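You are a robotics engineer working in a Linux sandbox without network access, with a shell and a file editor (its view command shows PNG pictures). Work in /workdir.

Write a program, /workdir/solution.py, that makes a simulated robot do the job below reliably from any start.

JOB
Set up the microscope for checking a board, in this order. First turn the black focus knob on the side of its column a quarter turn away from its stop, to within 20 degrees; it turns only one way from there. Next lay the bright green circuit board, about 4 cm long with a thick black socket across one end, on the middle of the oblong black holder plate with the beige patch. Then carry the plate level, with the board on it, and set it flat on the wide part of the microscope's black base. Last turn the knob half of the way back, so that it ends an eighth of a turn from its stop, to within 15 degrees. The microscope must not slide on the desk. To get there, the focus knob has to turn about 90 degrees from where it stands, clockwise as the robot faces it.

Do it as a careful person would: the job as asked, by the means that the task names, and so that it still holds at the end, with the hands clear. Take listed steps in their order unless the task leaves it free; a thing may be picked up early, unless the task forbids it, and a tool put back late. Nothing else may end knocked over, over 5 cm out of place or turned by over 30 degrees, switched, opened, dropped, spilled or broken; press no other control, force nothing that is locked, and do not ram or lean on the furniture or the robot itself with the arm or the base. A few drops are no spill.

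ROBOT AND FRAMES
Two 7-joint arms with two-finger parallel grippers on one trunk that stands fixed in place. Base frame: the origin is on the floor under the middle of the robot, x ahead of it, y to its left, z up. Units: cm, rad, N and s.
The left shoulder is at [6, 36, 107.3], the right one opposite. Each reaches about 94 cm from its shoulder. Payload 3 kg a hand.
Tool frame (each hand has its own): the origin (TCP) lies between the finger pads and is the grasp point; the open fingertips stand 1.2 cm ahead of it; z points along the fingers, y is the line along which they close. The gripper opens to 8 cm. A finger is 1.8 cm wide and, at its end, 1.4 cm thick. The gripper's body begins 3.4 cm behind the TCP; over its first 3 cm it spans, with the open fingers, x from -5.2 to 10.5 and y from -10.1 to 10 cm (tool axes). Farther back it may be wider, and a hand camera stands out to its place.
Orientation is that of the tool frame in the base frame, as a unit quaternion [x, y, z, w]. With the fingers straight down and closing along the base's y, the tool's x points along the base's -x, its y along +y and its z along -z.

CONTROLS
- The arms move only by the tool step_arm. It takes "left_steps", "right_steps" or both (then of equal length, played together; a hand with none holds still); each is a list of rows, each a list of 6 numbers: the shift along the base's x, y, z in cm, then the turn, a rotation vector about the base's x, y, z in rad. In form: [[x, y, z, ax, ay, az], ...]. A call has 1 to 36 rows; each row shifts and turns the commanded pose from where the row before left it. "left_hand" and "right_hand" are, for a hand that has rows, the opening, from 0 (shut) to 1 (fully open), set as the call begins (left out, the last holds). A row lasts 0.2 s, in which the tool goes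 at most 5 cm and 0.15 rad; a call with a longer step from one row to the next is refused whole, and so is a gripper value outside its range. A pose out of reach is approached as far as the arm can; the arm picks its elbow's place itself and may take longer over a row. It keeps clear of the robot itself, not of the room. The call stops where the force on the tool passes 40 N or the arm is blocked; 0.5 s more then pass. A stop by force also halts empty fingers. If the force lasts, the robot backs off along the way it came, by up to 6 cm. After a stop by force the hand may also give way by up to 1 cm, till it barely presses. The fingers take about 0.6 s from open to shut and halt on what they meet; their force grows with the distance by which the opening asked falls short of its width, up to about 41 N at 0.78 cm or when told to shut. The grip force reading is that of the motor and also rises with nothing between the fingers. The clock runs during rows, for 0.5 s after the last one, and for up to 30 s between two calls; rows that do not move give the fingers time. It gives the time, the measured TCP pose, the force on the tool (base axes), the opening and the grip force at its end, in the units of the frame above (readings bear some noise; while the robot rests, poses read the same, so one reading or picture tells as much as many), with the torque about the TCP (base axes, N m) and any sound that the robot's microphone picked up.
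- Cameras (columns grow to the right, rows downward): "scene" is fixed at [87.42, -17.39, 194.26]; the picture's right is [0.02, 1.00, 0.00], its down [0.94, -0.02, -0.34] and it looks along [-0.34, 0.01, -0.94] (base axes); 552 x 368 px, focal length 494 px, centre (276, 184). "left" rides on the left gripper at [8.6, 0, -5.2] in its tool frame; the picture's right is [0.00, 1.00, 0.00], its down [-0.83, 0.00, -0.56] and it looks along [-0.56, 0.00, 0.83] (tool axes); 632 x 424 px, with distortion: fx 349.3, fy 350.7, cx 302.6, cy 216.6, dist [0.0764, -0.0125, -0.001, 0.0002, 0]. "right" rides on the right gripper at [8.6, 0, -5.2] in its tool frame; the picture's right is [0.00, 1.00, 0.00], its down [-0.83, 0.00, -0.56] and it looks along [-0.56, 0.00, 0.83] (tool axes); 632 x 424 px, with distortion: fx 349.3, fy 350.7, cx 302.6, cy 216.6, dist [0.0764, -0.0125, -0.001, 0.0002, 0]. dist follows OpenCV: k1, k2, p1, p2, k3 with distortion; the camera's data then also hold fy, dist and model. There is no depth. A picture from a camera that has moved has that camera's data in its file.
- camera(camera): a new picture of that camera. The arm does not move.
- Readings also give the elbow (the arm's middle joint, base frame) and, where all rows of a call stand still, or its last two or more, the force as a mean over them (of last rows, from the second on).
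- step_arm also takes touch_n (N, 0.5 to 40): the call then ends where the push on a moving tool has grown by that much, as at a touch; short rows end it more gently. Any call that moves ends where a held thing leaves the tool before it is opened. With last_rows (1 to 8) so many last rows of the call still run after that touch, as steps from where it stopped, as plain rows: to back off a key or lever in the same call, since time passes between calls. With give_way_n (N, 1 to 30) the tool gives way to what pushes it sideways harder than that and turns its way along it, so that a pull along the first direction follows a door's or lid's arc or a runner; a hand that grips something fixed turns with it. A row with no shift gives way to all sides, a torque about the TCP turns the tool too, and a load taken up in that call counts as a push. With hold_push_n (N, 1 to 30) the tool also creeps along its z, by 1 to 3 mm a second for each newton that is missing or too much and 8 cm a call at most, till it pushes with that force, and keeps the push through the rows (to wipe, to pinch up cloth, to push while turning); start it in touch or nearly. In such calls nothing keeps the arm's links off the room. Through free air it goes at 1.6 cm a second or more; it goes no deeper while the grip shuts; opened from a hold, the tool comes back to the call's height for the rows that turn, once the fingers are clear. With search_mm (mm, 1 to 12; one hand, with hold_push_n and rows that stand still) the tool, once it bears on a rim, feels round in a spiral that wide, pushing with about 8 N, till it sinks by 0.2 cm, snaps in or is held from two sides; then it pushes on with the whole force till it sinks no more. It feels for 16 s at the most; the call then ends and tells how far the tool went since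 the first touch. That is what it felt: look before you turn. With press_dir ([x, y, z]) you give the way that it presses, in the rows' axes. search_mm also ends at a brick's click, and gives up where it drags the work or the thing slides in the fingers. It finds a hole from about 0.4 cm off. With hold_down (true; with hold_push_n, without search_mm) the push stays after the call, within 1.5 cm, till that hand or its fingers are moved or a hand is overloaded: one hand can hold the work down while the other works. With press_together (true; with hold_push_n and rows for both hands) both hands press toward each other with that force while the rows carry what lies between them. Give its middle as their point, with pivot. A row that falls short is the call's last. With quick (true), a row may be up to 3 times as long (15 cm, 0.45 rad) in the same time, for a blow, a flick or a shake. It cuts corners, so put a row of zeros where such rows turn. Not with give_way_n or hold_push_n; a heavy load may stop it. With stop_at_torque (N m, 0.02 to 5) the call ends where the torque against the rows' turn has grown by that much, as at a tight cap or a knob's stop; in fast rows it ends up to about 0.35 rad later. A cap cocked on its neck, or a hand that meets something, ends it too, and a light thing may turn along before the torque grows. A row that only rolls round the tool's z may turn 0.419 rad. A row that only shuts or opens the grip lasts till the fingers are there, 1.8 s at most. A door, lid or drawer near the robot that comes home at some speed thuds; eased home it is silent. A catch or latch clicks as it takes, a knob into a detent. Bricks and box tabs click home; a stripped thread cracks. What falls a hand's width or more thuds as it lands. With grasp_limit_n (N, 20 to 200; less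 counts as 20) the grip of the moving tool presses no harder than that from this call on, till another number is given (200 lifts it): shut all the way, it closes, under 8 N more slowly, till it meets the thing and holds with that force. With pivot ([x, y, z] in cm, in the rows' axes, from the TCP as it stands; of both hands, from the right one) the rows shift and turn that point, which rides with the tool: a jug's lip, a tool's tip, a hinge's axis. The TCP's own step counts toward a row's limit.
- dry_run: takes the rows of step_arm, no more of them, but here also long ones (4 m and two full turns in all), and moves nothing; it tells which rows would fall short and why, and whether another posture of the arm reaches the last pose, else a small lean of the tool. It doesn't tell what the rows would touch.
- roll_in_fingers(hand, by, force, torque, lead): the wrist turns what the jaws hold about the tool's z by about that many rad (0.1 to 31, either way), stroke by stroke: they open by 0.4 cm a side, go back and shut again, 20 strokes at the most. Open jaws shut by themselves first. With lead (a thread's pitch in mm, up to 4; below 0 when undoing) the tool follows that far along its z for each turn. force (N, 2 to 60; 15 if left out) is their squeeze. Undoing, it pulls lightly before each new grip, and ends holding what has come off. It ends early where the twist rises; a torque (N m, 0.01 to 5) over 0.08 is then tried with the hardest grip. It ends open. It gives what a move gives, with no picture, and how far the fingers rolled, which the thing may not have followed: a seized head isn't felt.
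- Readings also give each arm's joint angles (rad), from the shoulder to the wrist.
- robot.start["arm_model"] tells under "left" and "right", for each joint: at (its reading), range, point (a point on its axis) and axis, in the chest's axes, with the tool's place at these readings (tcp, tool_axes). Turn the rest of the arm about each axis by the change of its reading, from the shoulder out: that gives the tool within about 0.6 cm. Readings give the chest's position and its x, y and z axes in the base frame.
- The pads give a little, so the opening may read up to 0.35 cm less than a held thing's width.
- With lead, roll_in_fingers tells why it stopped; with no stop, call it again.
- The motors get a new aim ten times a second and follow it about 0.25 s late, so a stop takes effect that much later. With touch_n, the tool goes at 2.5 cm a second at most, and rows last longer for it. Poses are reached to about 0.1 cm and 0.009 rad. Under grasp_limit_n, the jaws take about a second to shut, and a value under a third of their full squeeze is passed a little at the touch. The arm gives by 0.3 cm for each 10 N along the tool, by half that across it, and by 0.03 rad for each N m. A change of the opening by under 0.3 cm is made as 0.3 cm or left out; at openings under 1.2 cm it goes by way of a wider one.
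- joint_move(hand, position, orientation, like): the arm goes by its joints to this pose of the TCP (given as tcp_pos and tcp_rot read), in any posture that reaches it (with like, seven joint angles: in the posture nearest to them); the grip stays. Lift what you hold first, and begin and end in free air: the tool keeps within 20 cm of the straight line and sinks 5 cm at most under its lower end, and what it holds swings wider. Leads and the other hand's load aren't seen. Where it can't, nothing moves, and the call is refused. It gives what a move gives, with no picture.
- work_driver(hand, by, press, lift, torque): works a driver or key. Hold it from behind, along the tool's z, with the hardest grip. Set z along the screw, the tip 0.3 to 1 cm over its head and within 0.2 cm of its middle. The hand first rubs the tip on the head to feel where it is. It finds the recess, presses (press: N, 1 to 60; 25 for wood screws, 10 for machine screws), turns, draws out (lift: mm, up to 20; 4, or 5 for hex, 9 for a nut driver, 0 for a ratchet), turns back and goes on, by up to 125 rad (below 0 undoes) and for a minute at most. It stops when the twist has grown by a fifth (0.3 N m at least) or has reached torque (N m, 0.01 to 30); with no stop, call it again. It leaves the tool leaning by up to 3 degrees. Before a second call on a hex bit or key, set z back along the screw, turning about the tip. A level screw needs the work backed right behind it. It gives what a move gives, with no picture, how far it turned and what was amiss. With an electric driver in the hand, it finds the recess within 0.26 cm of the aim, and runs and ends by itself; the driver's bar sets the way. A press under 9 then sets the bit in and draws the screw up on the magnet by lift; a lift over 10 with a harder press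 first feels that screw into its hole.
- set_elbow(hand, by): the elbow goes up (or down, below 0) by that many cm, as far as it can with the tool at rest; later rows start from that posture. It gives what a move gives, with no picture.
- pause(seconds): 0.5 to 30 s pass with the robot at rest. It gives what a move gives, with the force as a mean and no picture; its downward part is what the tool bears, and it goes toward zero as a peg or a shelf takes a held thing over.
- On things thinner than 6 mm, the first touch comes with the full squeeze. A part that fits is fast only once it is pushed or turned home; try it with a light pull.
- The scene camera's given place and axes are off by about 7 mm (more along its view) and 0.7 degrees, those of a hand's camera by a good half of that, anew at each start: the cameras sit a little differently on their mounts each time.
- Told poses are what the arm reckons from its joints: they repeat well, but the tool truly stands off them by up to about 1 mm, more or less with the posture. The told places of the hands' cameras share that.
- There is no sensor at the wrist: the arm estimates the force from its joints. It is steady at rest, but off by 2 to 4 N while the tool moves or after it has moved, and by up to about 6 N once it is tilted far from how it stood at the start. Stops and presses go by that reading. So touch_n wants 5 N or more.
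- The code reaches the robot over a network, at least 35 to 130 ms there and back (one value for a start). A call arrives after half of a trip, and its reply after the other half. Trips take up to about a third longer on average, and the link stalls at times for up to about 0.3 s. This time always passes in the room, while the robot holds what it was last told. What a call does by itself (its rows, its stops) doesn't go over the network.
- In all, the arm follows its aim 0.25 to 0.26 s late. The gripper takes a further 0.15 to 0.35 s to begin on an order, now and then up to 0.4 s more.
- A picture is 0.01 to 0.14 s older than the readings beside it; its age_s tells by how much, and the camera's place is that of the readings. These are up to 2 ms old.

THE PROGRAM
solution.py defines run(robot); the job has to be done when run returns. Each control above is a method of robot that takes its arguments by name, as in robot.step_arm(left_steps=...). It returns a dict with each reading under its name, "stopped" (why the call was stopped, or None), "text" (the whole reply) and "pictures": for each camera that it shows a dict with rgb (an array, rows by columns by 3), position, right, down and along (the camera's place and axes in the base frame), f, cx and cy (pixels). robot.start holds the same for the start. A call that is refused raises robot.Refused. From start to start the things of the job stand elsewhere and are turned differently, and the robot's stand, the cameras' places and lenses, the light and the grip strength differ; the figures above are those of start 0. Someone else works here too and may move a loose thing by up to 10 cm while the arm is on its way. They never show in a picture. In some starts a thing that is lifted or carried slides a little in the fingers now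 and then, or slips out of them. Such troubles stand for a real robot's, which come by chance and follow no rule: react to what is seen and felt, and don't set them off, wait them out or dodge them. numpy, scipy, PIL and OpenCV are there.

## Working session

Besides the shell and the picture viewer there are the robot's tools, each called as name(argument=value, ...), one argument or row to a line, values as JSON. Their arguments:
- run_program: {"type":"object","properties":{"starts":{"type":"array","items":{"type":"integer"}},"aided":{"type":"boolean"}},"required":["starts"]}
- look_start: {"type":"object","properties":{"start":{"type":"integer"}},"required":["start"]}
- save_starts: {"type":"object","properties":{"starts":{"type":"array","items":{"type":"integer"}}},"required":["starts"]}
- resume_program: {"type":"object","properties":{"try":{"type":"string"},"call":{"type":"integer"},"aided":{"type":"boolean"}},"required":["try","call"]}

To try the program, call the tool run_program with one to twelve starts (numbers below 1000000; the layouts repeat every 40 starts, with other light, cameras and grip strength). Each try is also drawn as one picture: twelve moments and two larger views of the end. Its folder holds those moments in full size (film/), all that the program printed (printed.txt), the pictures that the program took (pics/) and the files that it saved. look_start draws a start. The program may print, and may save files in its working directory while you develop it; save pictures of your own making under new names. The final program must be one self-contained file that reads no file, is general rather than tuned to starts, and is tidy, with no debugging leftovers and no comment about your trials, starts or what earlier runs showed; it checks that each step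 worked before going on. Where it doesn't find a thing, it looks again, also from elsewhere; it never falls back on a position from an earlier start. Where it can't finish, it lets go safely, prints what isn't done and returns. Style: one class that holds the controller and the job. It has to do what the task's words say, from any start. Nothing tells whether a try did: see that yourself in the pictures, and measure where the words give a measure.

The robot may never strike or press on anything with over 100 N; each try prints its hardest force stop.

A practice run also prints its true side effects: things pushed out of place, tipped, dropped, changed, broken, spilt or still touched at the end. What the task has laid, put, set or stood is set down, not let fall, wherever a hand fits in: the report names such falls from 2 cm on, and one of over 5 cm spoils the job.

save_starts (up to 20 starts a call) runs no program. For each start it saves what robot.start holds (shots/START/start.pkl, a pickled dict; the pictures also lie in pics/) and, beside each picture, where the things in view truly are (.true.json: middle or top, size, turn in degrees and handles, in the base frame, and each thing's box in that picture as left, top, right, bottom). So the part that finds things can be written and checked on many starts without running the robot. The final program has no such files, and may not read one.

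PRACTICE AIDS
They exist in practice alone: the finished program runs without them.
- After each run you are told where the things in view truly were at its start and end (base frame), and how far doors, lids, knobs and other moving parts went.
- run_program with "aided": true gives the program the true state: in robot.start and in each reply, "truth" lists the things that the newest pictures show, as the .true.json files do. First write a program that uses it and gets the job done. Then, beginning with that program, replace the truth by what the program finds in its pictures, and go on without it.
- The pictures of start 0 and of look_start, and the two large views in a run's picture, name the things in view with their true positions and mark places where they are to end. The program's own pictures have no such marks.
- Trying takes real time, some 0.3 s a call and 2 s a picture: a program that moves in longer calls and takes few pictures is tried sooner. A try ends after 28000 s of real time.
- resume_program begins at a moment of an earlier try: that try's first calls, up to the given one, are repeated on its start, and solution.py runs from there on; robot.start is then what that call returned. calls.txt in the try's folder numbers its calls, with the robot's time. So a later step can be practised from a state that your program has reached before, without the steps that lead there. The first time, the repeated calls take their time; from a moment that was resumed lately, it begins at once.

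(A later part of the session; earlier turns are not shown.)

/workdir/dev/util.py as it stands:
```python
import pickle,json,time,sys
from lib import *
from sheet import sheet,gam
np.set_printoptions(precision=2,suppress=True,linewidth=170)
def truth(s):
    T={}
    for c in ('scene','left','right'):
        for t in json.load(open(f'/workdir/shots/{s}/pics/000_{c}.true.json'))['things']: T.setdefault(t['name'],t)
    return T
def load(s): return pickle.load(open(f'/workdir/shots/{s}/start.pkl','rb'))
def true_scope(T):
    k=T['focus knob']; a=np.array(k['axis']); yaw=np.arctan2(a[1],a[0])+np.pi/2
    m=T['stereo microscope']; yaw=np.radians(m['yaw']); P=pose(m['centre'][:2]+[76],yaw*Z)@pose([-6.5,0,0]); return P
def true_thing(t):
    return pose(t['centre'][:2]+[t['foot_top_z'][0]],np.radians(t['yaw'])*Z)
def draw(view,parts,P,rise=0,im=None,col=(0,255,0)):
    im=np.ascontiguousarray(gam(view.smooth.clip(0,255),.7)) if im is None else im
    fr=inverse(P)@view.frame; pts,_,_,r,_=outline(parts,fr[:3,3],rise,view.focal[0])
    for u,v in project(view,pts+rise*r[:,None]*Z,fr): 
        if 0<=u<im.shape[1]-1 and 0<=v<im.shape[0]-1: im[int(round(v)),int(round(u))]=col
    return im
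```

```bash
cd /workdir/dev && sed -n 420,960p p3_job.py
```

```text
    def find_microscope(self, views):
        """Measures the microscope's pose, and the desk's height under its lowest corner."""
        guesses = match_pattern(views, MICROSCOPE_PATTERN, self.desk[:3, 3], self.desk_half[0], 1.0)
        doubt = [2, 2, 1, 0.02, 0.02, 0.15, 0.01]
        fits = [fit_shape(self.microscope_parts, guess, self.rise, doubt, views,
                          np.geomspace(3.5, 0.3, 12)) for guess in guesses[:3]]
        frame, _, share = max(fits, key=lambda fit: fit[2])
        if share > 0.55:
            self.microscope = frame
            feet = np.array([[14, -12, 0], [14, 12, 0], [0, 0, 0]])
            self.desk_height = carry(frame, feet)[:, 2].min()
        return share > 0.55

    def support(self, thing, points):
        """The height of what a thing would lie on at some points."""
        plate = self.plate
        heights = np.where(self.on_base(points), height_on(self.microscope, BASE_TOP, points),
                           self.desk_height)
        if thing is plate or plate.pose is None:
            return heights
        on_plate = (np.abs(carry(inverse(plate.pose), points)[..., :2]) < plate.half).all(-1)
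        return np.where(on_plate, height_on(plate.pose, PLATE_SIZE[2], points), heights)

    def leaning(self, thing, frame):
        """The pose in which a thing would lean at a place, in a list; empty where it cannot lean."""
        under = lattice(*[np.linspace(-1, 1, 11)] * 2, [0]) * [*thing.half, 0]
        heights = self.support(thing, carry(frame, under))
        low = under[heights < heights.min() + 0.5].mean(0)
        dx, dy, height = linprog(low + Z, -under - Z, -heights, bounds=(None, None)).x
        leant = level(frame, height) @ pose(turn=np.arctan([dy, -dx, 0]))
        return [leant] if LEANING < tilt(leant) < 0.45 else []

    def measure(self, thing, views, guess):
        """Fits a thing to some views; gives its pose and a merit, above 1 if it is truly there.

        The board's pose is given level, with its socket's lower end in the true place.
        """
        if likeness(views, thing.pattern, guess) < 0.3:
            return guess, 0
        unsure = np.array([1, 1, 0.15, 0.02, 0.02, 0.2, 1])
        unsure[2:5] *= 3 if tilt(guess) > LEANING else 1
        frame, _, share = fit_shape(thing.parts, guess, 0, unsure, views, np.geomspace(1, 0.1, 9))
        merit = share + likeness(views, thing.pattern, frame)
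        if thing is self.board:
            ends = carry(frame, SOCKET + np.outer([-0.5, 0.5], SOCKET_SIZE[1] * Y))
            frame = level(frame @ pose(SOCKET), ends[:, 2].min()) @ pose(-SOCKET)
        expected = thing.pose is not None and np.less(gap(thing.pose, frame), (1.5, 0.2)).all()
        return frame, (merit + 0.12 * expected) * (share > 0.28)

    def locate(self, thing, views, middle, reach):
        """Measures a loose thing's pose if the views show it within reach of a middle."""
        views = [self.without_microscope(view) for view in views]
        matches = [match for match in match_pattern(views, thing.pattern, middle, reach, thing.cell)
                   if self.on_desk(match[:3, 3], 1)]
        guesses = [] if thing.pose is None else [thing.pose, *self.leaning(thing, thing.pose)]
        for match in matches[:8]:
            ray = min((view.frame[:3, 3] - match[:3, 3] for view in views), key=np.linalg.norm)
            ray /= ray[2]
            flat = shifted(match, ray * (self.support(thing, match[:3, 3])[0] - match[2, 3]))
            guesses += [flat] + [shifted(leant, (ray - Z) * (leant[2, 3] - flat[2, 3]))
                                 for leant in self.leaning(thing, flat)]
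        if thing is self.plate and self.board.pose is not None:
            views = [without(view, [carry(self.board.pose, self.board.corners)]) for view in views]
        fits = [self.measure(thing, views, guess) for guess in guesses]
        frame, merit = max(fits, key=lambda fit: fit[1], default=(None, 0))
        thing.sure = merit > 1
        if thing.sure:
            thing.pose = frame
        return thing.sure

    def find(self, thing):
        """Makes sure of a thing's pose: where it was last, else all over the desk."""
        for aside, elevation in ((0, 60), (0.8, 45), (-0.8, 45)):
            if not thing.sure and thing.pose is not None:
                place, slope, azimuth = thing.pose[:3, 3], elevation, heading(self.desk) + np.pi / 2
                if self.on_base(place):
                    slope, azimuth = 35, heading(self.microscope) + np.pi
                views = self.go_and_look(place, 32, slope, azimuth + aside)
                if views:
                    self.locate(thing, views, place, 22)
            if not thing.sure:
                views = sum(self.scan(elevation + 5, 20 * aside), [])
                if views:
                    self.locate(thing, views, self.desk[:3, 3], self.desk_half[0])
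        if not thing.sure:
            raise RuntimeError(f"the {thing.name} was not found")

    # ------------------------------------------------------------ the knob

    def at_knob(self, grip, degrees):
        """The tool's pose for a grip on the knob after turning it by some more degrees."""
        rise = self.rise + degrees * RISE_PER_DEGREE
        return self.microscope @ pose(KNOB + rise * Z, -np.radians(degrees) * Y) @ grip

    def knob_ways(self, missing):
        """Ways to make the first of one, two or three equal strokes."""
        ways = []
        counts = [1] + [count for count in (2, 3) if abs(missing) / count > 20]
        for lean, roll in product(range(-75, 76, 15), range(0, 360, 15)):
            grip = backed(pose(turn=np.radians(roll) * Y) @ facing([0, 0, 0], Y, Z)
                          @ pose(turn=np.radians(lean) * Y), 0.3)
            start = self.at_knob(grip, 0)
            ways += [SimpleNamespace(
                keys=[backed(start, standoff), start, self.at_knob(grip, missing / count)], grip=grip,
                degrees=missing / count, standoff=standoff,
                cost=(lean / 40) ** 2 + (HOVER - standoff) / 4 + 1.2 * (count - 1))
                for count, standoff in product(counts, (HOVER, 5))]
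        return ways

    def turn_knob(self, goal):
        """Turns the knob to some degrees from its stop, in as few strokes as the arms allow."""
        for _ in range(9):
            missing = goal - self.knob_degrees
            if abs(missing) < 6:
                return
            way = self.approach(self.knob_ways(missing))
            if way is None:
                raise RuntimeError("no grip reaches the knob")
            self.set_fingers(FULL_OPENING)
            if self.check_microscope():
                self.stroke(way)
        raise RuntimeError("the knob does not follow the hand")

    def check_microscope(self):
        """Measures the microscope anew; False if it had to be sought from elsewhere."""
        frame, rise, share = fit_shape(self.microscope_parts, self.microscope, self.rise,
                                       [0.4, 0.4, 0.3, 0.01, 0.01, 0.02, 0.05], [self.look()],
                                       np.geomspace(1, 0.1, 9))
        if share > 0.4:
            self.microscope, self.rise = frame, rise
            return True
        self.shunned.append(self.joints(self.working))
        views = sum(self.scan(60, 0), [])
        if not (views and self.find_microscope(views)):
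            raise RuntimeError("the microscope was lost from sight")
        return False

    def stroke(self, way):
        """Grips and turns the knob once, and sees from the rise of the head how far it went."""
        lookout = self.tool(way.hand)
        start, end = self.at_knob(way.grip, 0), self.at_knob(way.grip, way.degrees)
        turned = 0
        if self.move(backed(start, way.standoff), start, step=1, touch_n=9):
            self.holding = "knob"
            self.set_fingers(0)
            if abs(self.opening(way.hand) - KNOB_WIDTH) < 0.3:
                self.move(end, turn=0.055, give_way_n=7)
                turned = np.degrees(difference(start, self.tool(way.hand))[1] @ -self.microscope[:3, 1])
            self.set_fingers(FULL_OPENING)
            self.holding = None
            self.move(shifted(start, turned * RISE_PER_DEGREE * Z))
        self.move(lookout)
        view = self.look()
        fits = [fit_shape(self.microscope_parts, self.microscope,
                          self.rise + part * turned * RISE_PER_DEGREE,
                          [0.01, 0.01, 0.01, 0.001, 0.001, 0.001, 1], [view], np.geomspace(0.4, 0.1, 5))
                for part in (1, 0.5, 0)]
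        _, rise, share = max(fits, key=lambda fit: fit[2])
        seen = (rise - self.rise) / RISE_PER_DEGREE
        if share > 0.4 and abs(seen - turned) > 6:
            turned = seen
        if abs(turned) < 0.3 * abs(way.degrees):
            self.shunned.append(way.posture)
        self.knob_degrees += turned
        self.rise = self.knob_degrees * RISE_PER_DEGREE

    # ------------------------------------------------------------ the board and the plate

    def board_offset(self):
        """How far the board lies from the middle of the plate's top."""
        return np.linalg.norm((inverse(self.plate.pose) @ self.board.pose)[:3, 3] - PLATE_MIDDLE)

    def plate_is_laden(self):
        frame = inverse(self.plate.pose) @ self.board.pose
        return (np.abs(frame[:2, 3]) < self.plate.half).all()

    def plate_is_in_place(self):
        frame = inverse(self.microscope) @ self.plate.pose
        corners = carry(frame, PLATE_CORNERS)
        return (np.hypot(frame[0, 3] - PLATE_SPOT, frame[1, 3]) < 2.7
                and outside_base(corners).max() < 0.3 and np.abs(corners[:, 2] - BASE_TOP).max() < 0.7)

    def load_microscope(self):
        """Works on until the board is seen on the plate's middle and the plate on the base."""
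        for _ in range(24):
            self.find(self.plate)
            self.find(self.board)
            if self.plate_is_in_place() and self.board_offset() < 1.3:
                return
            if self.board_offset() < 0.8:
                tried = self.carry_plate(self.base_routes())
            else:
                tried = not self.on_base(self.plate.pose[:3, 3]) and self.lay_board()
            if not tried and not self.make_room():
                raise RuntimeError("no grip takes the board to the plate and the plate to the base")
        raise RuntimeError("the board and the plate do not stay as they are put")

    def usable(self, thing, grips):
        """Those grips whose open fingers come down on nothing higher than the thing's support."""
        for grip in grips:
            tips = carry(thing.pose @ grip.tool, np.vstack(finger_corners(grip.opening)))
            if (self.support(thing, tips) < np.maximum(tips[:, 2], thing.pose[2, 3] + 0.5)).all():
                yield grip

    def carrying(self, thing, grip, route, cost):
        """A way to take a thing with a grip and to carry it through some of its poses."""
        keys = [place @ grip.tool for place in [thing.pose, *route]]
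        rim = lattice([-1, -0.5, 0, 0.5, 1], [-1, 0, 1], [0]) * [*thing.half, 0]
        misses = sum(np.linalg.norm(miss - keys[0]) < 1 for miss in thing.misses)
        return SimpleNamespace(keys=[backed(keys[0]), *keys, backed(keys[-1])], grip=grip, route=route,
                               load=carry(inverse(grip.tool), rim), cost=cost + grip.cost + 2 * misses)

    def take(self, thing, way):
        """Goes down to a thing, looking on the way, and grips it unless something has been moved."""
        self.set_fingers(way.grip.opening)
        planned, laden = thing.pose, thing is self.plate and self.board_offset() < 0.8
        for distance in (HOVER, 3.5):
            self.move(backed(thing.pose @ way.grip.tool, distance))
            view = self.look()
            seen = self.locate(thing, [view], thing.pose[:3, 3], 12)
            if seen and laden and distance == HOVER:
                seen = self.locate(self.board, [view], self.board.pose[:3, 3], 12)
            shift, turn = gap(planned, thing.pose)
            if not seen or shift > 1.5 or turn > 0.2 or (laden and self.board_offset() > 1.1):
                self.move(way.keys[0])
                return False
        grasp, thing.sure = thing.pose @ way.grip.tool, False
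        if self.move(shifted(grasp, Z), step=1, touch_n=8):
            above = 1 + way.grip.lift - self.touch_down(1.5 + way.grip.lift)
            if above < 0.45:
                self.move(shifted(grasp, max(above, -0.3) * Z))
                self.set_fingers(0, way.grip.force)
                if self.holds(way.grip):
                    self.holding = thing
                    return True
                self.set_fingers(way.grip.opening)
        thing.misses.append(grasp)
        self.move(backed(self.tool(way.hand)))
        return False

    def holds(self, grip):
        return -0.3 < self.opening(self.working) - grip.width < 0.6

    def lower(self, grip, place):
        """Sets the held thing down at a pose under it; tells whether it is still held."""
        if self.holds(grip):
            self.move(shifted(place @ grip.tool, 0.8 * Z), step=0.5, touch_n=7)
        if self.holds(grip):
            self.touch_down(1.6)
        return self.holds(grip)

    def put_down(self, thing, grip, place):
        """Sets the held thing down, lets go and sees where everything lies."""
        if not self.lower(grip, place):
            print(f"The {thing.name} has slipped out of the fingers.")
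        place = self.tool(self.working) @ inverse(grip.tool)
        self.expect(thing, level(place, self.support(thing, place[:3, 3])[0]))
        self.set_fingers(grip.opening)
        self.holding = None
        self.move(backed(self.tool(self.working)), step=1)
        self.set_fingers(FULL_OPENING)
        view = self.look()
        for each in (self.plate, self.board):
            self.locate(each, [view], each.pose[:3, 3], 8)

    def expect(self, thing, frame):
        """Takes a thing to be at a pose, together with what lies on it."""
        if thing is self.plate and self.plate_is_laden():
            self.board.pose = frame @ inverse(thing.pose) @ self.board.pose
        thing.pose = frame

    def take_back(self, thing, way, passed):
        """Sets a held thing down at the last key pose passed that has room, or where it was taken."""
        place, last = way.keys[1] @ inverse(way.grip.tool), 2
        for k in range(3, passed + 1):
            below = level(way.route[k - 2], self.desk_height)
            if self.has_room(below):
                place, last = below, k
        if self.holds(way.grip):
            self.move(*way.keys[passed:last - 1:-1], step=1, turn=0.06, touch_n=10)
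        self.put_down(thing, way.grip, place)

    def board_ways(self):
        board, plate = self.board, self.plate
        grips = [top_grip(SOCKET, quarter * np.pi / 2, lean, SOCKET_SIZE[1 - quarter % 2], play=0.9,
                          lift=0.2, force=20, cost=3 * (quarter % 2) + 5 * abs(lean))
                 for quarter in range(4) for lean in (0, -0.3, 0.3)]
        ways = []
        for grip, quarter, height in product(self.usable(board, grips), range(4), (1.6, 11)):
            place = plate.pose @ pose(PLATE_MIDDLE, quarter * np.pi / 2 * Z)
            top = max(board.pose[2, 3], place[2, 3]) + height
            route = [level(board.pose, top), level(place, top), place]
            ways.append(self.carrying(board, grip, route, height / 3))
        return ways

    def lay_board(self):
        """Tries once to lay the board on the plate; False if the arms have no way to do so."""
        board, plate = self.board, self.plate
        way = self.approach(self.board_ways())
        if way is None or not self.take(board, way):
            return way is not None
        offset = inverse(plate.pose) @ way.route[-1]
        if self.move(*way.keys[2:4], step=1.5):
            self.expect(board, way.route[1])
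            if self.locate(plate, [self.look()], plate.pose[:3, 3], 10):
                place = plate.pose @ offset
                above = level(place, way.route[1][2, 3])
                if gap(place, way.route[-1])[0] < 2 and self.move(above @ way.grip.tool):
                    self.put_down(board, way.grip, place)
                    return True
        self.take_back(board, way, 2)
        return True

    def base_routes(self):
        """Places for the plate on the base, each with a pose to come from and a cost."""
        routes = []
        for side, shift, yaw in product((-1, 1), (0.8, 1.5, 2.1), (0, -0.25, 0.25)):
            spot = pose([PLATE_SPOT - 1.5 * abs(yaw), side * shift, BASE_TOP],
                        (side * np.pi / 2 + yaw) * Z)
            if outside_base(carry(spot, PLATE_CORNERS)).max() < -0.4:
                for front, aside in ((0, 20), (8, 15), (13, 0), (-1, 7), (-6, 14)):
                    entry = shifted(spot, [front, side * aside, 0])
                    routes.append((self.microscope @ spot, self.microscope @ entry,
                                   0.5 * shift ** 2 + 6 * abs(yaw)))
        return routes

    def plate_ways(self, routes):
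        """Ways to carry the plate; with a firm grip they end short by what juts out behind it."""
        plate = self.plate
        height = carry(self.microscope, np.array([PLATE_SPOT, 0, BASE_TOP + 1.7]))[0, 2]
        lifted = level(plate.pose, height)
        kinds = [(FIRM_GRIP, 0.3, 0), (FIRM_GRIP, 0.44, 0), (END_GRIP, 0.44, 8)]
        grips = [altered(top_grip(out * np.cos(end) * X, end, lean, PLATE_SIZE[1], play=1, lift=0.05,
                                  force=200, cost=cost), spare=(END_GRIP - out) * np.cos(end) * X)
                 for end, (out, lean, cost) in product((0, np.pi), kinds)]
        ways = []
        for grip, (place, entry, cost) in product(self.usable(plate, grips), routes):
            held = pose(turn=np.pi * (grip.tool[0, 3] < 0) * Z) @ pose(grip.spare)
            place, entry = place @ held, level(entry @ held, height)
            turn = wrapped(heading(entry) - heading(lifted))
            for angle, detour in product({turn, turn - np.sign(turn) * 2 * np.pi}, (0, -8, 8)):
                if abs(angle) < 5:
                    middle = pose((lifted[:3, 3] + entry[:3, 3]) / 2 + detour * self.desk[:3, 1],
                                  (heading(lifted) + angle / 2) * Z)
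                    route = [lifted, middle, entry, level(place, height), place]
                    length = gap(np.array(route[:-1]), np.array(route[1:]))[0].sum()
                    ways.append(self.carrying(plate, grip, route, cost + length / 30 + abs(angle) / 4))
        return ways

    def carry_plate(self, routes):
        """Tries once to carry the plate by one of some routes; False if the arms can do none.

        Where the plate sags a little in the fingers, the hand tips back to keep it level.
        """
        plate = self.plate
        way = self.approach(self.plate_ways(routes))
        if way is None or not self.take(plate, way):
            return way is not None
        view, hinge, planned = self.look(), self.tool(way.hand), way.keys[2:6]
        goal, setbacks, sag = 2, 0, 0.0
        while goal < 6 and setbacks < 3 and sag < LOOSE and self.holds(way.grip):
            if self.move(*way.keys[max(goal - 1, 2):goal + 1], step=1, turn=0.06, touch_n=10):
                goal += 1
            else:
                setbacks += 1
            sag = max(sag, seen_sag(view, self.look(), carry(plate.pose, PLATE_FIELD), hinge))
            way.keys[2:6] = [key @ pose(turn=-sag * Y) for key in planned]
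        if sag > 0.03 and self.holds(way.grip):
            print(f"The {plate.name} has slid by about {np.degrees(sag):.0f} degrees in the fingers.")
        if goal < 6:
            self.take_back(plate, way, max(goal - 1, 2))
        else:
            self.set_plate(way.grip, way.route[-1])
        return True

    def set_plate(self, grip, place):
        """Sets the plate down, grips it anew at its end and lifts it over the last bit of its way."""
        if grip.spare.any() and self.lower(grip, place):
            first = shifted(self.tool(self.working), 0.1 * Z)
            second = shifted(first, place[:3, :3] @ grip.spare)
            self.set_fingers(grip.opening)
            if self.move(first, second, step=0.5, touch_n=8):
                self.set_fingers(0, grip.force)
                self.move(shifted(second, 0.5 * Z))
                grip = altered(grip, tool=shifted(grip.tool, grip.spare))
                place = place @ pose(-grip.spare)
        self.put_down(self.plate, grip, place)

    def make_room(self):
        """Sets the plate on a bare part of the desk from where the arms can go on; False if none."""
        plate, board = self.plate, self.board
        poses = plate.pose, board.pose
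        spots = carry(self.desk, lattice(np.arange(-60, 61, 5), np.arange(-20, 21, 4), [0]))
        places = np.array([pose([*spot[:2], self.desk_height], yaw * Z)
                           for spot, yaw in product(spots, np.arange(8) * np.pi / 4)])
        free = self.has_room(places)
        if not self.plate_is_laden():
            free &= np.linalg.norm(carry(places, PLATE_ROOM) - board.pose[:3, 3], axis=-1).min(1) > 5
        places = places[free]
        lengths = gap(places, plate.pose)[0] + gap(places, self.microscope)[0]
        for place in places[np.argsort(lengths * self.random.uniform(1, 1.5, len(places)))[:60]]:
            self.expect(plate, place)
            onward = ((self.board_offset() < 0.8 or self.plan(self.board_ways()))
                      and self.plan(self.plate_ways(self.base_routes())))
            plate.pose, board.pose = poses
            ends = [place, place @ pose(turn=np.pi * Z)]
            if onward and self.carry_plate([(end, end, 0) for end in ends]):
                return True
        return False


def run(robot):
    MicroscopeSetup(robot).run()
```

```bash
cd /workdir/dev && cat tail.py; cat build.sh; cut -c1-150 ../runs/023_start1022/calls.txt | tail -22; cut -c1-150 ../runs/023_start1027/calls.txt | tail -12
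```

```text
# ==== debugging tail (not part of the final program)
import pickle, time, traceback, functools
np.set_printoptions(precision=2, suppress=True, linewidth=200)
LOG = []
def _say(*a): LOG.append(" ".join(str(x) for x in a))
def _p(P): return "None" if P is None else f"({P[0,3]:.2f},{P[1,3]:.2f},{P[2,3]:.2f}|{np.degrees(heading(P)):.1f} t{np.degrees(np.arccos(min(1,abs(P[2,2])))):.1f})"
class _Recorder:
    def __init__(s, robot):
        s.robot, s.start, s.Refused, s.calls = robot, robot.start, robot.Refused, []
    def __getattr__(s, name):
        def f(**k):
            try: r = getattr(s.robot, name)(**k)
            except s.Refused as e:
                s.calls.append((name, k, e.args)); _say("REFUSED", name, e); raise
            s.calls.append((name, k, r))
            if r.get("stopped"): _say(f"  [{len(s.calls)}] stopped", name, {a: b for a, b in k.items() if "steps" not in a}, r["stopped"][:110])
            if name == "camera" and r.get("truth"):
                T = r["truth"]; T = T["things"] if isinstance(T, dict) else T
                _say(f"  [{len(s.calls)}] pic", k["camera"], "truth:", [(t["name"][:7], t.get("centre"), t.get("yaw", t.get("now")), t.get("tilt")) for t in T if t["name"] in ("green test board", "black board holder", "focus knob")])
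            elif name == "camera": _say(f"  [{len(s.calls)}] pic", k["camera"])
            return r
        return f
def _wrap(name, show):
    old = getattr(MicroscopeSetup, name)
    @functools.wraps(old)
    def new(self, *a, **k):
        t = time.process_time(); r = old(self, *a, **k); _say(f"{name} [{len(self.robot.calls)}] t={self.readings['time']:.0f} cpu={time.process_time()-t:.1f}", show(self, r, *a)); return r
    setattr(MicroscopeSetup, name, new)
def _way(w):
    if w is None: return "NONE"
    s = f"{w.hand} cost {w.cost:.2f} q {w.posture} first {w.keys[0][:3,3]} z {w.keys[0][:3,2]} x {w.keys[0][:3,0]}"
    if hasattr(w, "route"): s += f" width {w.grip.width} route " + " ".join(_p(p) for p in w.route)
    if hasattr(w, "degrees"): s += f" deg {w.degrees:.0f} standoff {w.standoff} lean {np.degrees(np.arcsin(w.grip[1,0])):.0f}"
    return s
_wrap("plan", lambda s, r, w, *a: f"n={len(w)} " + _way(r))
_wrap("route", lambda s, r, h, g, *a: f"{h} {len(r)} segments")
_wrap("locate", lambda s, r, t, *a: f"{t.name} {r} {_p(t.pose)}")
_wrap("find_microscope", lambda s, r, v: f"{r} {_p(s.microscope)}")
_wrap("stroke", lambda s, r, w: f"knob {s.knob_degrees:.1f} scope {_p(s.microscope)}")
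_wrap("take", lambda s, r, t, w: f"{t.name} {r} width {s.opening(w.hand)}")
_wrap("touch_down", lambda s, r, d: f"{r:.2f} of {d:.2f} tcp {s.tool(s.working)[:3,3]}")
_wrap("survey", lambda s, r: f"desk {_p(s.desk)} {s.desk_half} walls {s.walls} rests {[q[0] for q in s.rests.values()]} mounts {[(inverse(m.told) @ m.true)[:3,3] for m in s.mounts.values()]}")
_fit = fit_shape
def fit_shape(parts, start, rise, *a):
    r = _fit(parts, start, rise, *a); _say(f"    fit n={len(parts)} {_p(start)} -> {_p(r[0])} rise {rise:.2f}->{r[1]:.3f} share {r[2]:.2f}", f"like {likeness(a[1], PLATE_PATTERN if len(parts) == 4 else BOARD_PATTERN, r[0]):.2f}" if len(parts) < 5 else ""); return r
_turn = seen_sag
def seen_sag(*a):
    r = _turn(*a); _say("in hand sag" if r is None or abs(r) > 0.02 else "sag", None if r is None else round(np.degrees(r), 1)); return r
_wrap("make_room", lambda s, r: f"{r}")
_wrap("take_back", lambda s, r, t, w, p: f"False {t.name} {p}")
def run(robot):
    rec = _Recorder(robot); job = MicroscopeSetup(rec)
    try: job.run()
    except Exception:
        _say(traceback.format_exc()); print(traceback.format_exc()[-600:])
    finally:
        open("log.txt", "w").write("\n".join(LOG) + "\n")
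        pickle.dump(dict(start=robot.start, calls=rec.calls), open("calls.pkl", "wb"))
#!/bin/bash
# builds lib.py (for offline tests) and solution.py (with the debug tail unless "final" is given)
cd /workdir/dev
cat p1_geometry.py p2_vision.py p3_job.py > lib.py
if [ "$1" = final ]; then cp lib.py ../solution.py; else cat lib.py tail.py > ../solution.py; fi
96 168.7 s step_arm
97 169.8 s pause
98 169.8 s camera
99 177.9 s step_arm
100 178.9 s pause
101 179.0 s camera
102 182.7 s step_arm
103 183.7 s pause
104 183.8 s camera
105 184.8 s step_arm
106 187.9 s step_arm
107 189.9 s step_arm
108 191.9 s step_arm
109 193.8 s step_arm
110 194.7 s step_arm
111 196.5 s step_arm
112 199.5 s step_arm
113 201.4 s step_arm
114 204.2 s step_arm
115 205.8 s step_arm
116 206.9 s pause
117 206.9 s camera
59 105.2 s step_arm
60 108.0 s step_arm
61 109.0 s pause
62 109.1 s camera
63 110.7 s step_arm
64 111.6 s step_arm
65 114.3 s step_arm
66 116.2 s step_arm
67 118.8 s step_arm
68 120.7 s step_arm
69 121.8 s pause
70 121.8 s camera
```

```bash
cd /workdir/dev && ./build.sh && cat replay.py | head -60 && cat t4.py
```

```text
from util import *
import glob
def rundir(n): a,b=str(n).split('_'); return f'/workdir/runs/{int(a):03d}_start{b}'
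def record(n): return pickle.load(open(rundir(n)+'/calls.pkl','rb'))
def views_of(n,upto=10**9):
    """job with calibrated mounts and {call number: view} for a recorded try"""
    d=record(n); j=MicroscopeSetup(SimpleNamespace(start=d['start'])); V={}
    for c,p in d['start']['pictures'].items(): V[c]=j.view(c,p)
    for i,(name,k,r) in enumerate(d['calls'][:upto],1):
        if not isinstance(r,dict): continue
        if name=='camera':
            v=V[i]=j.view(k['camera'],r['pictures'][k['camera']]); v.rgb=r['pictures'][k['camera']]['rgb']; v.name=k['camera']; v.readings=j.readings
            T=r.get('truth') or []; T=T['things'] if isinstance(T,dict) else T; v.truth={t['name']:t for t in T}
        elif 'left_tcp_pos' in r: j.readings=r
    return j,V
from util import *
import lib
pts,D=pickle.load(open('world.pkl','rb'))
class Job(MicroscopeSetup):
    def assume(self,q): self.readings[self.working+'_joint angles']=q; self.segs+=1; return True
    segs=0
def world(s):
    d=load(s); T=truth(s); j=Job(SimpleNamespace(start=d)); j.readings=dict(d); j.desk,j.desk_half=D[s]; j.suppose_walls()
    for h in HANDS: j.choose_rest(h)
    j.microscope=true_scope(T); j.walls=[w for w in j.walls if w@j.microscope[:,3]<j.desk_half[0]]
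    j.plate.pose=true_thing(T['black board holder']); j.board.pose=true_thing(T['green test board'])
    table=ground(np.r_[j.desk[:2,3],76],80,1.); j.map_corner=table[0,0]; loc=carry(inverse(j.desk),table)
    j.bare=j.on_desk(table,0)&(loc[...,1]<-3)&(outside_base(carry(inverse(j.microscope),table))>1)
    P=carry(j.desk@pose([j.desk_half[0],-j.desk_half[1],0]),pts); local=carry(inverse(j.microscope),P); P=P[(to_microscope(local,0)>3.5)&(outside_base(local)>1.5)]
    j.clutter=clutter_distances(P-j.map_corner,j.bare&False); return j
def go(j,w):
    path=between(np.array([w.keys]),3,.15)[0][0]; q=w.posture[None]; Q=[]
    for P in path: q=solve(j.arms[w.hand],P[None],q,6)[0]; Q.append(q[0])
    Q=np.array(Q); a=j.arms[w.hand]; j.readings[w.hand+'_joint angles']=w.posture if hasattr(w,'degrees') else Q[-1]
    return f"{w.hand[0]} c{w.cost:.1f} h{j.hand_clearance(w.hand,path)[0].min():.1f} l{j.link_clearance(w.hand,*forward(a,Q)[1:]).min():.0f} m{np.minimum(Q-a.low,a.high-Q).min():.2f}"
def knob(j,deg):
    w=j.approach(j.knob_ways(deg))
    return f"K/{deg/w.degrees:.0f} {go(j,w)} lean{np.degrees(np.arcsin(w.grip[1,0])):.0f}" if w else 'K NONE'
def plate(j):
    w=j.approach(j.plate_ways(j.base_routes()))
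    if not w: return None
    e=(inverse(j.microscope)@w.route[2])[:2,3]; p=(inverse(j.microscope)@w.route[-1])[1,3]
    return 'P '+go(j,w)+f' x{abs(w.grip.tool[0,3]):.1f} e{e[0]:.0f},{e[1]:.0f} s{p:.1f}'
def board(j):
    w=j.approach(j.board_ways())
    if w: j.board.pose=w.route[-1]; return 'B '+go(j,w)+f' g{w.grip.cost:.1f}'
def stage(j):
    def cp(routes):
        w=j.approach(j.plate_ways(routes))
        if w: go(j,w); j.expect(j.plate,level(w.route[-1],76))
        return w is not None
    j.carry_plate=cp; a=j.plate.pose; r=j.make_room(); return f"STAGE {r} {gap(a,j.plate.pose)[0]:.0f}cm {np.degrees(gap(a,j.plate.pose)[1]):.0f}deg"
if __name__=='__main__':
  if len(sys.argv)>2: lib.PLATE_SPOT=float(sys.argv[2])
  for s in eval(sys.argv[1]):
    t=time.time(); o=[]
    try:
        j=world(s); o.append(knob(j,90)); j.rise=1.5
        for f in (board,plate):
            r=f(j)
            if not r: o.append(stage(j)); r=f(j)
            o.append(r or 'NONE')
        o.append(knob(j,-45))
    except RuntimeError as e: o.append(str(e))
    print(s,' | '.join(o),f'{time.time()-t:.0f}s',flush=True)
```

run_program(
  starts=[1022,1027],
  aided=true,
)

```text
start 1022: the program ran to its end; ended at 240 s after 135 calls; force stops 0; side effects: none; picture: runs/024_start1022/film.png
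truly, at the start (base frame, cm): focus knob middle [73.1, -18.8, 96.5], turned to -0.0 degrees (shut 0.0, open 300.0); green test board middle [65.3, 24.3, 76.3], turned 174.0 degrees; board holder top [69.9, 10.5, 76.8], turned -33.0 degrees; black board holder middle [69.7, 10.2, 76.5], turned -33.0 degrees; stereo microscope middle [74.9, -26.2, 92.9], turned -109.0 degrees; microscope light key middle [76.8, -20.6, 109.9], slid to -0.0 (shut 0.0, open 0.2); microscope head middle [74.8, -28.2, 97.4], slid to -0.0 (shut 0.0, open 5.0)
truly, at the end (base frame, cm): focus knob middle [73.0, -18.8, 97.2], turned to 44.4 degrees (shut 0.0, open 300.0); green test board middle [73.4, -28.4, 79.0], turned 161.0 degrees; board holder top [73.5, -28.5, 78.6], turned -19.0 degrees; black board holder middle [73.3, -28.9, 78.3], turned -19.0 degrees; stereo microscope middle [74.9, -26.2, 92.9], turned -109.0 degrees
truly, parts that move: focus knob turns from 0 (shut) to 300 (open) degrees: -0 at the start, -0 to 89.8 on the way, 44.4 at the end; microscope light key slides from 0 (shut) to 2 (open) mm: -0 at the start, -0 to -0 on the way, -0 at the end; microscope head slides from 0 (shut) to 50 (open) mm: -0 at the start, -0 to 15 on the way, 7.4 at the end; heating plate knob turns from 0 (shut) to 90 (open) degrees: 0 at the start, 0 to 0 on the way, 0 at the end; alcohol pump dish slides from 0 (shut) to 6 (open) mm: -0 at the start, -0 to -0 on the way, -0 at the end; first organiser lid turns from 0 (shut) to 120 (open) degrees: -0 at the start, -0 to -0 on the way, -0 at the end; second organiser lid turns from 0 (shut) to 120 (open) degrees: -0 at the start, -0 to -0 on the way, -0 at the end; third organiser lid turns from 0 (shut) to 120 (open) degrees: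 -0 at the start, -0 to -0 on the way, -0 at the end
The microscope is set up.

start 1027: the program ran to its end; ended at 221 s after 132 calls; force stops 0; side effects: none; picture: runs/024_start1027/film.png
truly, at the start (base frame, cm): focus knob middle [68.8, -10.5, 96.0], turned to -0.0 degrees (shut 0.0, open 300.0); green test board middle [55.8, 26.0, 76.3], turned -146.0 degrees; board holder top [58.3, 13.0, 76.8], turned -166.0 degrees; black board holder middle [58.2, 13.4, 76.5], turned -166.0 degrees; stereo microscope middle [63.0, -15.6, 92.6], turned -171.0 degrees; microscope light key middle [69.4, -14.5, 109.4], slid to -0.0 (shut 0.0, open 0.2); microscope head middle [61.4, -16.4, 97.2], slid to -0.0 (shut 0.0, open 5.0)
truly, at the end (base frame, cm): focus knob middle [68.8, -10.5, 96.7], turned to 43.8 degrees (shut 0.0, open 300.0); green test board middle [59.9, -15.7, 78.8], turned -81.0 degrees; board holder top [60.0, -15.5, 78.4], turned -80.0 degrees; black board holder middle [59.6, -15.5, 78.1], turned -80.0 degrees; stereo microscope middle [63.0, -15.6, 92.6], turned -171.0 degrees; microscope head middle [61.4, -16.4, 97.9], slid to 0.73 (shut 0.0, open 5.0)
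truly, parts that move: focus knob turns from 0 (shut) to 300 (open) degrees: -0 at the start, -0 to 89.1 on the way, 43.8 at the end; microscope light key slides from 0 (shut) to 2 (open) mm: -0 at the start, -0 to -0 on the way, -0 at the end; microscope head slides from 0 (shut) to 50 (open) mm: -0 at the start, -0 to 14.9 on the way, 7.3 at the end; alcohol pump dish slides from 0 (shut) to 6 (open) mm: -0 at the start, -0 to -0 on the way, -0 at the end; first organiser lid turns from 0 (shut) to 120 (open) degrees: -0 at the start, -0 to -0 on the way, -0 at the end; second organiser lid turns from 0 (shut) to 120 (open) degrees: -0 at the start, -0 to -0 on the way, -0 at the end
The microscope is set up.
```

```bash
cd /workdir/runs && ls 023_start1027/pics | tr '\n' ' '; echo; cat 023_start1027/pics/$(ls 023_start1027/pics | grep json | tail -1); echo; head -c 600 023_start1027/calls.txt; echo; ls 023_start1022/pics | grep png | tr '\n' ' '; echo; grep -v "^    fit\|^route" 024_start1027/log.txt | cut -c1-330 | sed -n 1,70p
```

```text
000_left.json 000_left.png 000_right.json 000_right.png 000_scene.json 000_scene.png 010_left.json 010_left.png 013_left.json 013_left.png 018_left.json 018_left.png 022_left.json 022_left.png 029_right.json 029_right.png 033_right.json 033_right.png 045_left.json 045_left.png 056_left.json 056_left.png 066_left.json 066_left.png 069_left.json 069_left.png 078_left.json 078_left.png 088_left.json 088_left.png 
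{"position": [48.2, 10.4, 93.28], "right": [-0.2429, 0.97, 0.0121], "down": [0.8013, 0.1936, 0.5661], "along": [0.5467, 0.1472, -0.8243], "f": 349.3, "cx": 302.6, "cy": 216.6, "fy": 350.7, "dist": [0.0764, -0.0125, -0.001, 0.0002, 0], "model": "radial", "age_s": 0.043}
1 2.1 s joint_move
2 3.7 s joint_move
3 5.9 s joint_move
4 7.4 s joint_move
5 8.9 s joint_move
6 10.3 s joint_move
7 11.4 s pause
8 11.4 s camera
9 13.2 s step_arm
10 14.2 s pause
11 14.3 s camera
12 16.8 s joint_move
13 18.8 s joint_move
14 19.8 s pause
15 19.9 s camera
16 22.4 s step_arm
17 23.4 s pause
18 23.5 s camera
19 25.8 s joint_move
20 27.4 s joint_move
21 29.5 s joint_move
22 30.9 s joint_move
23 32.0 s pause
24 32.1 s camera
25 33.7 s step_arm
26 34.8 s pause
27 34.8 s camera
28 49.4 s joint_move
29 51.0 s joint_move
30 52.5 s joint_move
31 54.7 s joint_move
32 56.1 s joint_move
33
000_left.png 000_right.png 000_scene.png 010_left.png 013_left.png 019_left.png 023_left.png 030_right.png 034_right.png 044_right.png 055_right.png 069_left.png 072_left.png 081_left.png 091_left.png 103_right.png 107_right.png 114_right.png 117_right.png 121_right.png 125_right.png 128_right.png 143_right.png 
plan [4] t=6 cpu=0.1 n=84 left cost 0.13 q [ 0.01 -0.03  0.01  1.73  0.    1.56  0.01] first [ 58.78  35.31 121.15] z [-0.11 -0.   -0.99] x [-0.99  0.    0.11]
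  [8] pic left truth: [('focus k', [68.8, -10.5, 96.0], -0.0, None), ('green t', [55.8, 26.0, 76.3], -146.0, 0), ('black b', [58.2, 13.4, 76.5], -166.0, 0)]
  [11] pic left truth: [('focus k', [68.8, -10.5, 96.0], -0.0, None), ('green t', [55.8, 26.0, 76.3], -146.0, 0), ('black b', [58.2, 13.4, 76.5], -166.0, 0)]
plan [11] t=13 cpu=0.1 n=84 left cost 0.16 q [0.4  0.3  0.18 1.3  0.01 1.64 0.58] first [ 58.78   2.56 121.15] z [-0.11 -0.   -0.99] x [-0.99  0.    0.11]
  [15] pic left truth: [('focus k', [68.8, -10.5, 96.0], -0.0, None), ('green t', [55.8, 26.0, 76.3], -146.0, 0), ('black b', [58.2, 13.4, 76.5], -166.0, 0)]
  [18] pic left truth: [('focus k', [68.8, -10.5, 96.0], -0.0, None), ('green t', [55.8, 26.0, 76.3], -146.0, 0), ('black b', [58.2, 13.4, 76.5], -166.0, 0)]
plan [18] t=22 cpu=0.2 n=84 right cost 0.64 q [ 0.1  -0.03  0.01  1.72  0.01  1.56  0.11] first [ 58.78 -30.19 121.15] z [-0.11 -0.   -0.99] x [-0.99  0.    0.11]
  [24] pic right truth: [('focus k', [68.8, -10.5, 96.0], -0.0, None), ('green t', [55.8, 26.0, 76.3], -146.0, 0), ('black b', [58.2, 13.4, 76.5], -166.0, 0)]
  [27] pic right truth: [('focus k', [68.8, -10.5, 96.0], -0.0, None), ('green t', [55.8, 26.0, 76.3], -146.0, 0), ('black b', [58.2, 13.4, 76.5], -166.0, 0)]
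find_microscope [27] t=33 cpu=4.9 True (69.17,-14.42,75.79|-170.7 t0.3)
locate [27] t=33 cpu=1.6 holder plate True (57.93,13.42,75.81|-165.7 t0.3)
locate [27] t=33 cpu=1.8 circuit board True (55.57,26.07,75.78|-144.9 t0.0)
survey [27] t=33 cpu=12.4 desk (79.00,6.50,76.00|-90.0 t0.0) [65.5 26. ] walls [array([ 0.,  1., -0., 59.])] rests [np.float64(0.002), np.float64(0.0)] mounts [array([ 0.06, -0.1 ,  0.43]), array([-0.04,  0.33,  0.74])]
plan [27] t=33 cpu=1.1 n=1584 left cost 1.22 q [ 0.2   0.62  0.12  1.86  1.9   1.24 -0.19] first [66.91  0.   95.81] z [ 0.16 -0.99 -0.  ] x [-0.69 -0.12  0.71] deg 90 standoff 10.0 lean 0
  [36] pic left truth: [('focus k', [68.8, -10.5, 96.0], -0.0, None), ('green t', [55.8, 26.0, 76.3], -146.0, 0), ('black b', [58.2, 13.4, 76.5], -166.0, 0)]
  [44] pic left truth: [('focus k', [68.8, -10.5, 97.5], 89.0, None), ('green t', [55.8, 26.0, 76.3], -146.0, 0), ('black b', [58.2, 13.4, 76.5], -166.0, 0)]
stroke [44] t=80 cpu=0.6 knob 89.4 scope (69.42,-14.66,75.98|-171.0 t0.1)
plan [44] t=80 cpu=0.5 n=96 left cost 1.61 q [ 0.23  0.19 -0.    2.42  0.    0.53  0.84] first [54.21 25.02 87.18] z [ 0.  0. -1.] x [-0.82 -0.58  0.  ] width 3.12 route (55.57,26.07,78.24|-144.9 t0.0) (57.98,13.22,78.24|-165.7 t0.0) (57.98,13.22,76.64|-165.7 t0.3)
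  [52] pic left truth: [('focus k', [68.8, -10.5, 97.5], 89.0, None), ('green t', [55.8, 26.0, 76.3], -146.0, 0), ('black b', [58.2, 13.4, 76.5], -166.0, 0)]
locate [52] t=90 cpu=0.4 circuit board True (55.77,26.02,75.80|-144.7 t0.0)
  [55] pic left truth: [('focus k', [68.8, -10.5, 97.5], 89.0, None), ('green t', [55.8, 26.0, 76.3], -146.0, 0), ('black b', [58.2, 13.4, 76.5], -166.0, 0)]
locate [55] t=93 cpu=0.4 circuit board True (55.86,26.12,75.80|-144.4 t0.0)
  [57] stopped step_arm {'touch_n': 6} stopped in row 15 (left hand): the force on the tool changed by as much as was asked; the commanded pose now l
touch_down [57] t=98 cpu=0.0 0.99 of 1.70 tcp [54.54 25.06 77.22]
take [59] t=102 cpu=0.9 circuit board True width 3.12
  [62] pic left truth: [('focus k', [68.8, -10.5, 97.5], 89.0, None), ('green t', [57.9, 13.1, 78.5], -167.0, 0), ('black b', [58.2, 13.4, 76.5], -166.0, 0)]
locate [62] t=106 cpu=0.8 holder plate True (58.13,13.45,75.85|-165.6 t0.7)
  [65] stopped step_arm {'touch_n': 6} stopped in row 9 (left hand): the force on the tool changed by as much as was asked; the commanded pose now li
touch_down [65] t=111 cpu=0.0 0.60 of 1.60 tcp [56.53 12.73 78.24]
  [70] pic left truth: [('focus k', [68.8, -10.5, 97.5], 89.0, None), ('green t', [58.0, 13.2, 77.2], -167.0, 1), ('black b', [58.2, 13.4, 76.5], -166.0, 0)]
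locate [70] t=119 cpu=0.3 holder plate True (58.14,13.43,75.81|-165.8 t0.9)
locate [70] t=119 cpu=0.3 circuit board True (58.07,13.24,76.64|-166.0 t0.0)
plan [70] t=119 cpu=3.7 n=2655 left cost 3.79 q [-0.    0.75  0.35  1.53 -0.02  1.27 -2.58] first [65.6  15.32 86.48] z [-0.4  -0.1  -0.91] x [ 0.88  0.22 -0.41] width 7.28 route (58.14,13.43,79.29|-165.8 t0.0) (58.52,3.82,79.29|-123.4 t0.0) (58.90,-5.80,79.29|-81.0 t0.0) (59.01,-12.87,79.29|-81.0 t0.0) (59.01,-12.87,77.58|-81.0
  [80] pic left truth: [('focus k', [68.8, -10.5, 97.5], 89.0, None), ('green t', [58.0, 13.2, 77.2], -167.0, 1), ('black b', [58.2, 13.4, 76.5], -166.0, 0)]
locate [80] t=136 cpu=0.7 holder plate True (58.22,13.52,75.77|-165.7 t0.5)
locate [80] t=136 cpu=0.4 circuit board True (57.70,13.20,76.51|-166.5 t0.0)
  [83] pic left truth: [('focus k', [68.8, -10.5, 97.5], 89.0, None), ('green t', [58.0, 13.2, 77.2], -167.0, 1), ('black b', [58.2, 13.4, 76.5], -166.0, 0)]
locate [83] t=139 cpu=0.9 holder plate True (58.33,13.58,75.87|-165.9 t0.5)
  [85] stopped step_arm {'touch_n': 6} stopped in row 12 (left hand): the force on the tool changed by as much as was asked; the commanded pose now l
touch_down [85] t=145 cpu=0.0 0.85 of 1.55 tcp [61.83 14.41 77.49]
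take [87] t=148 cpu=2.1 holder plate True width 7.17
  [89] pic left truth: [('focus k', [68.8, -10.5, 97.5], 89.0, None), ('green t', [58.0, 13.3, 77.2], -166.0, 1), ('black b', [58.2, 13.5, 76.5], -165.0, 0)]
  [92] pic left truth: [('focus k', [68.8, -10.5, 97.5], 89.0, None), ('green t', [57.9, 13.1, 80.3], -166.0, 0), ('black b', [58.1, 13.4, 79.6], -165.0, 1)]
sag -0.0
  [95] pic left truth: [('focus k', [68.8, -10.5, 97.5], 89.0, None), ('green t', [58.4, 3.3, 80.4], -124.0, 1), ('black b', [58.4, 3.6, 79.7], -123.0, 1)]
sag -0.0
  [98] pic left truth: [('focus k', [68.8, -10.5, 97.5], 89.0, None), ('green t', [59.1, -6.2, 80.3], -82.0, 1), ('black b', [58.9, -6.0, 79.7], -81.0, 1)]
sag -0.0
  [101] pic left truth: [('focus k', [68.8, -10.5, 97.5], 89.0, None), ('green t', [59.3, -13.2, 80.3], -81.0, 1), ('black b', [59.0, -13.0, 79.7], -80.0, 1)]
sag -0.0
  [103] stopped step_arm {'touch_n': 6} stopped in row 10 (left hand): the force on the tool changed by as much as was asked; the commanded pose now l
touch_down [103] t=171 cpu=0.0 0.61 of 1.60 tcp [58.43 -9.34 79.28]
  [109] stopped step_arm {'touch_n': 6} stopped in row 10 (left hand): the force on the tool changed by as much as was asked; the commanded pose now l
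touch_down [109] t=182 cpu=0.0 0.56 of 1.60 tcp [58.48 -9.24 79.44]
  [114] pic left truth: [('focus k', [68.8, -10.5, 97.5], 88.2, None), ('green t', [59.9, -15.7, 78.8], -81.0, 1), ('black b', [59.6, -15.5, 78.1], -80.0, 0)]
locate [114] t=189 cpu=0.7 holder plate True (59.56,-15.36,77.56|-79.7 t0.6)
locate [114] t=189 cpu=0.3 circuit board True (59.87,-16.16,78.10|-81.7 t0.0)
plan [114] t=189 cpu=0.5 n=1056 left cost 0.54 q [ 0.24  0.59  0.08  1.86  1.91  1.26 -1.21] first [67.12 -0.17 97.44] z [ 0.16 -0.99  0.  ] x [-0.95 -0.15 -0.26] deg -44 standoff 10.0 lean 0
  [120] pic left truth: [('focus k', [68.8, -10.5, 97.5], 88.2, None), ('green t', [59.9, -15.7, 78.8], -81.0, 1), ('black b', [59.6, -15.5, 78.1], -80.0, 0)]
  [128] pic left truth: [('focus k', [68.8, -10.5, 96.7], 43.8, None), ('green t', [59.9, -15.7, 78.8], -81.0, 1), ('black b', [59.6, -15.5, 78.1], -80.0, 0)]
stroke [128] t=215 cpu=0.6 knob 45.2 scope (69.42,-14.72,75.97|-171.2 t0.1)
```

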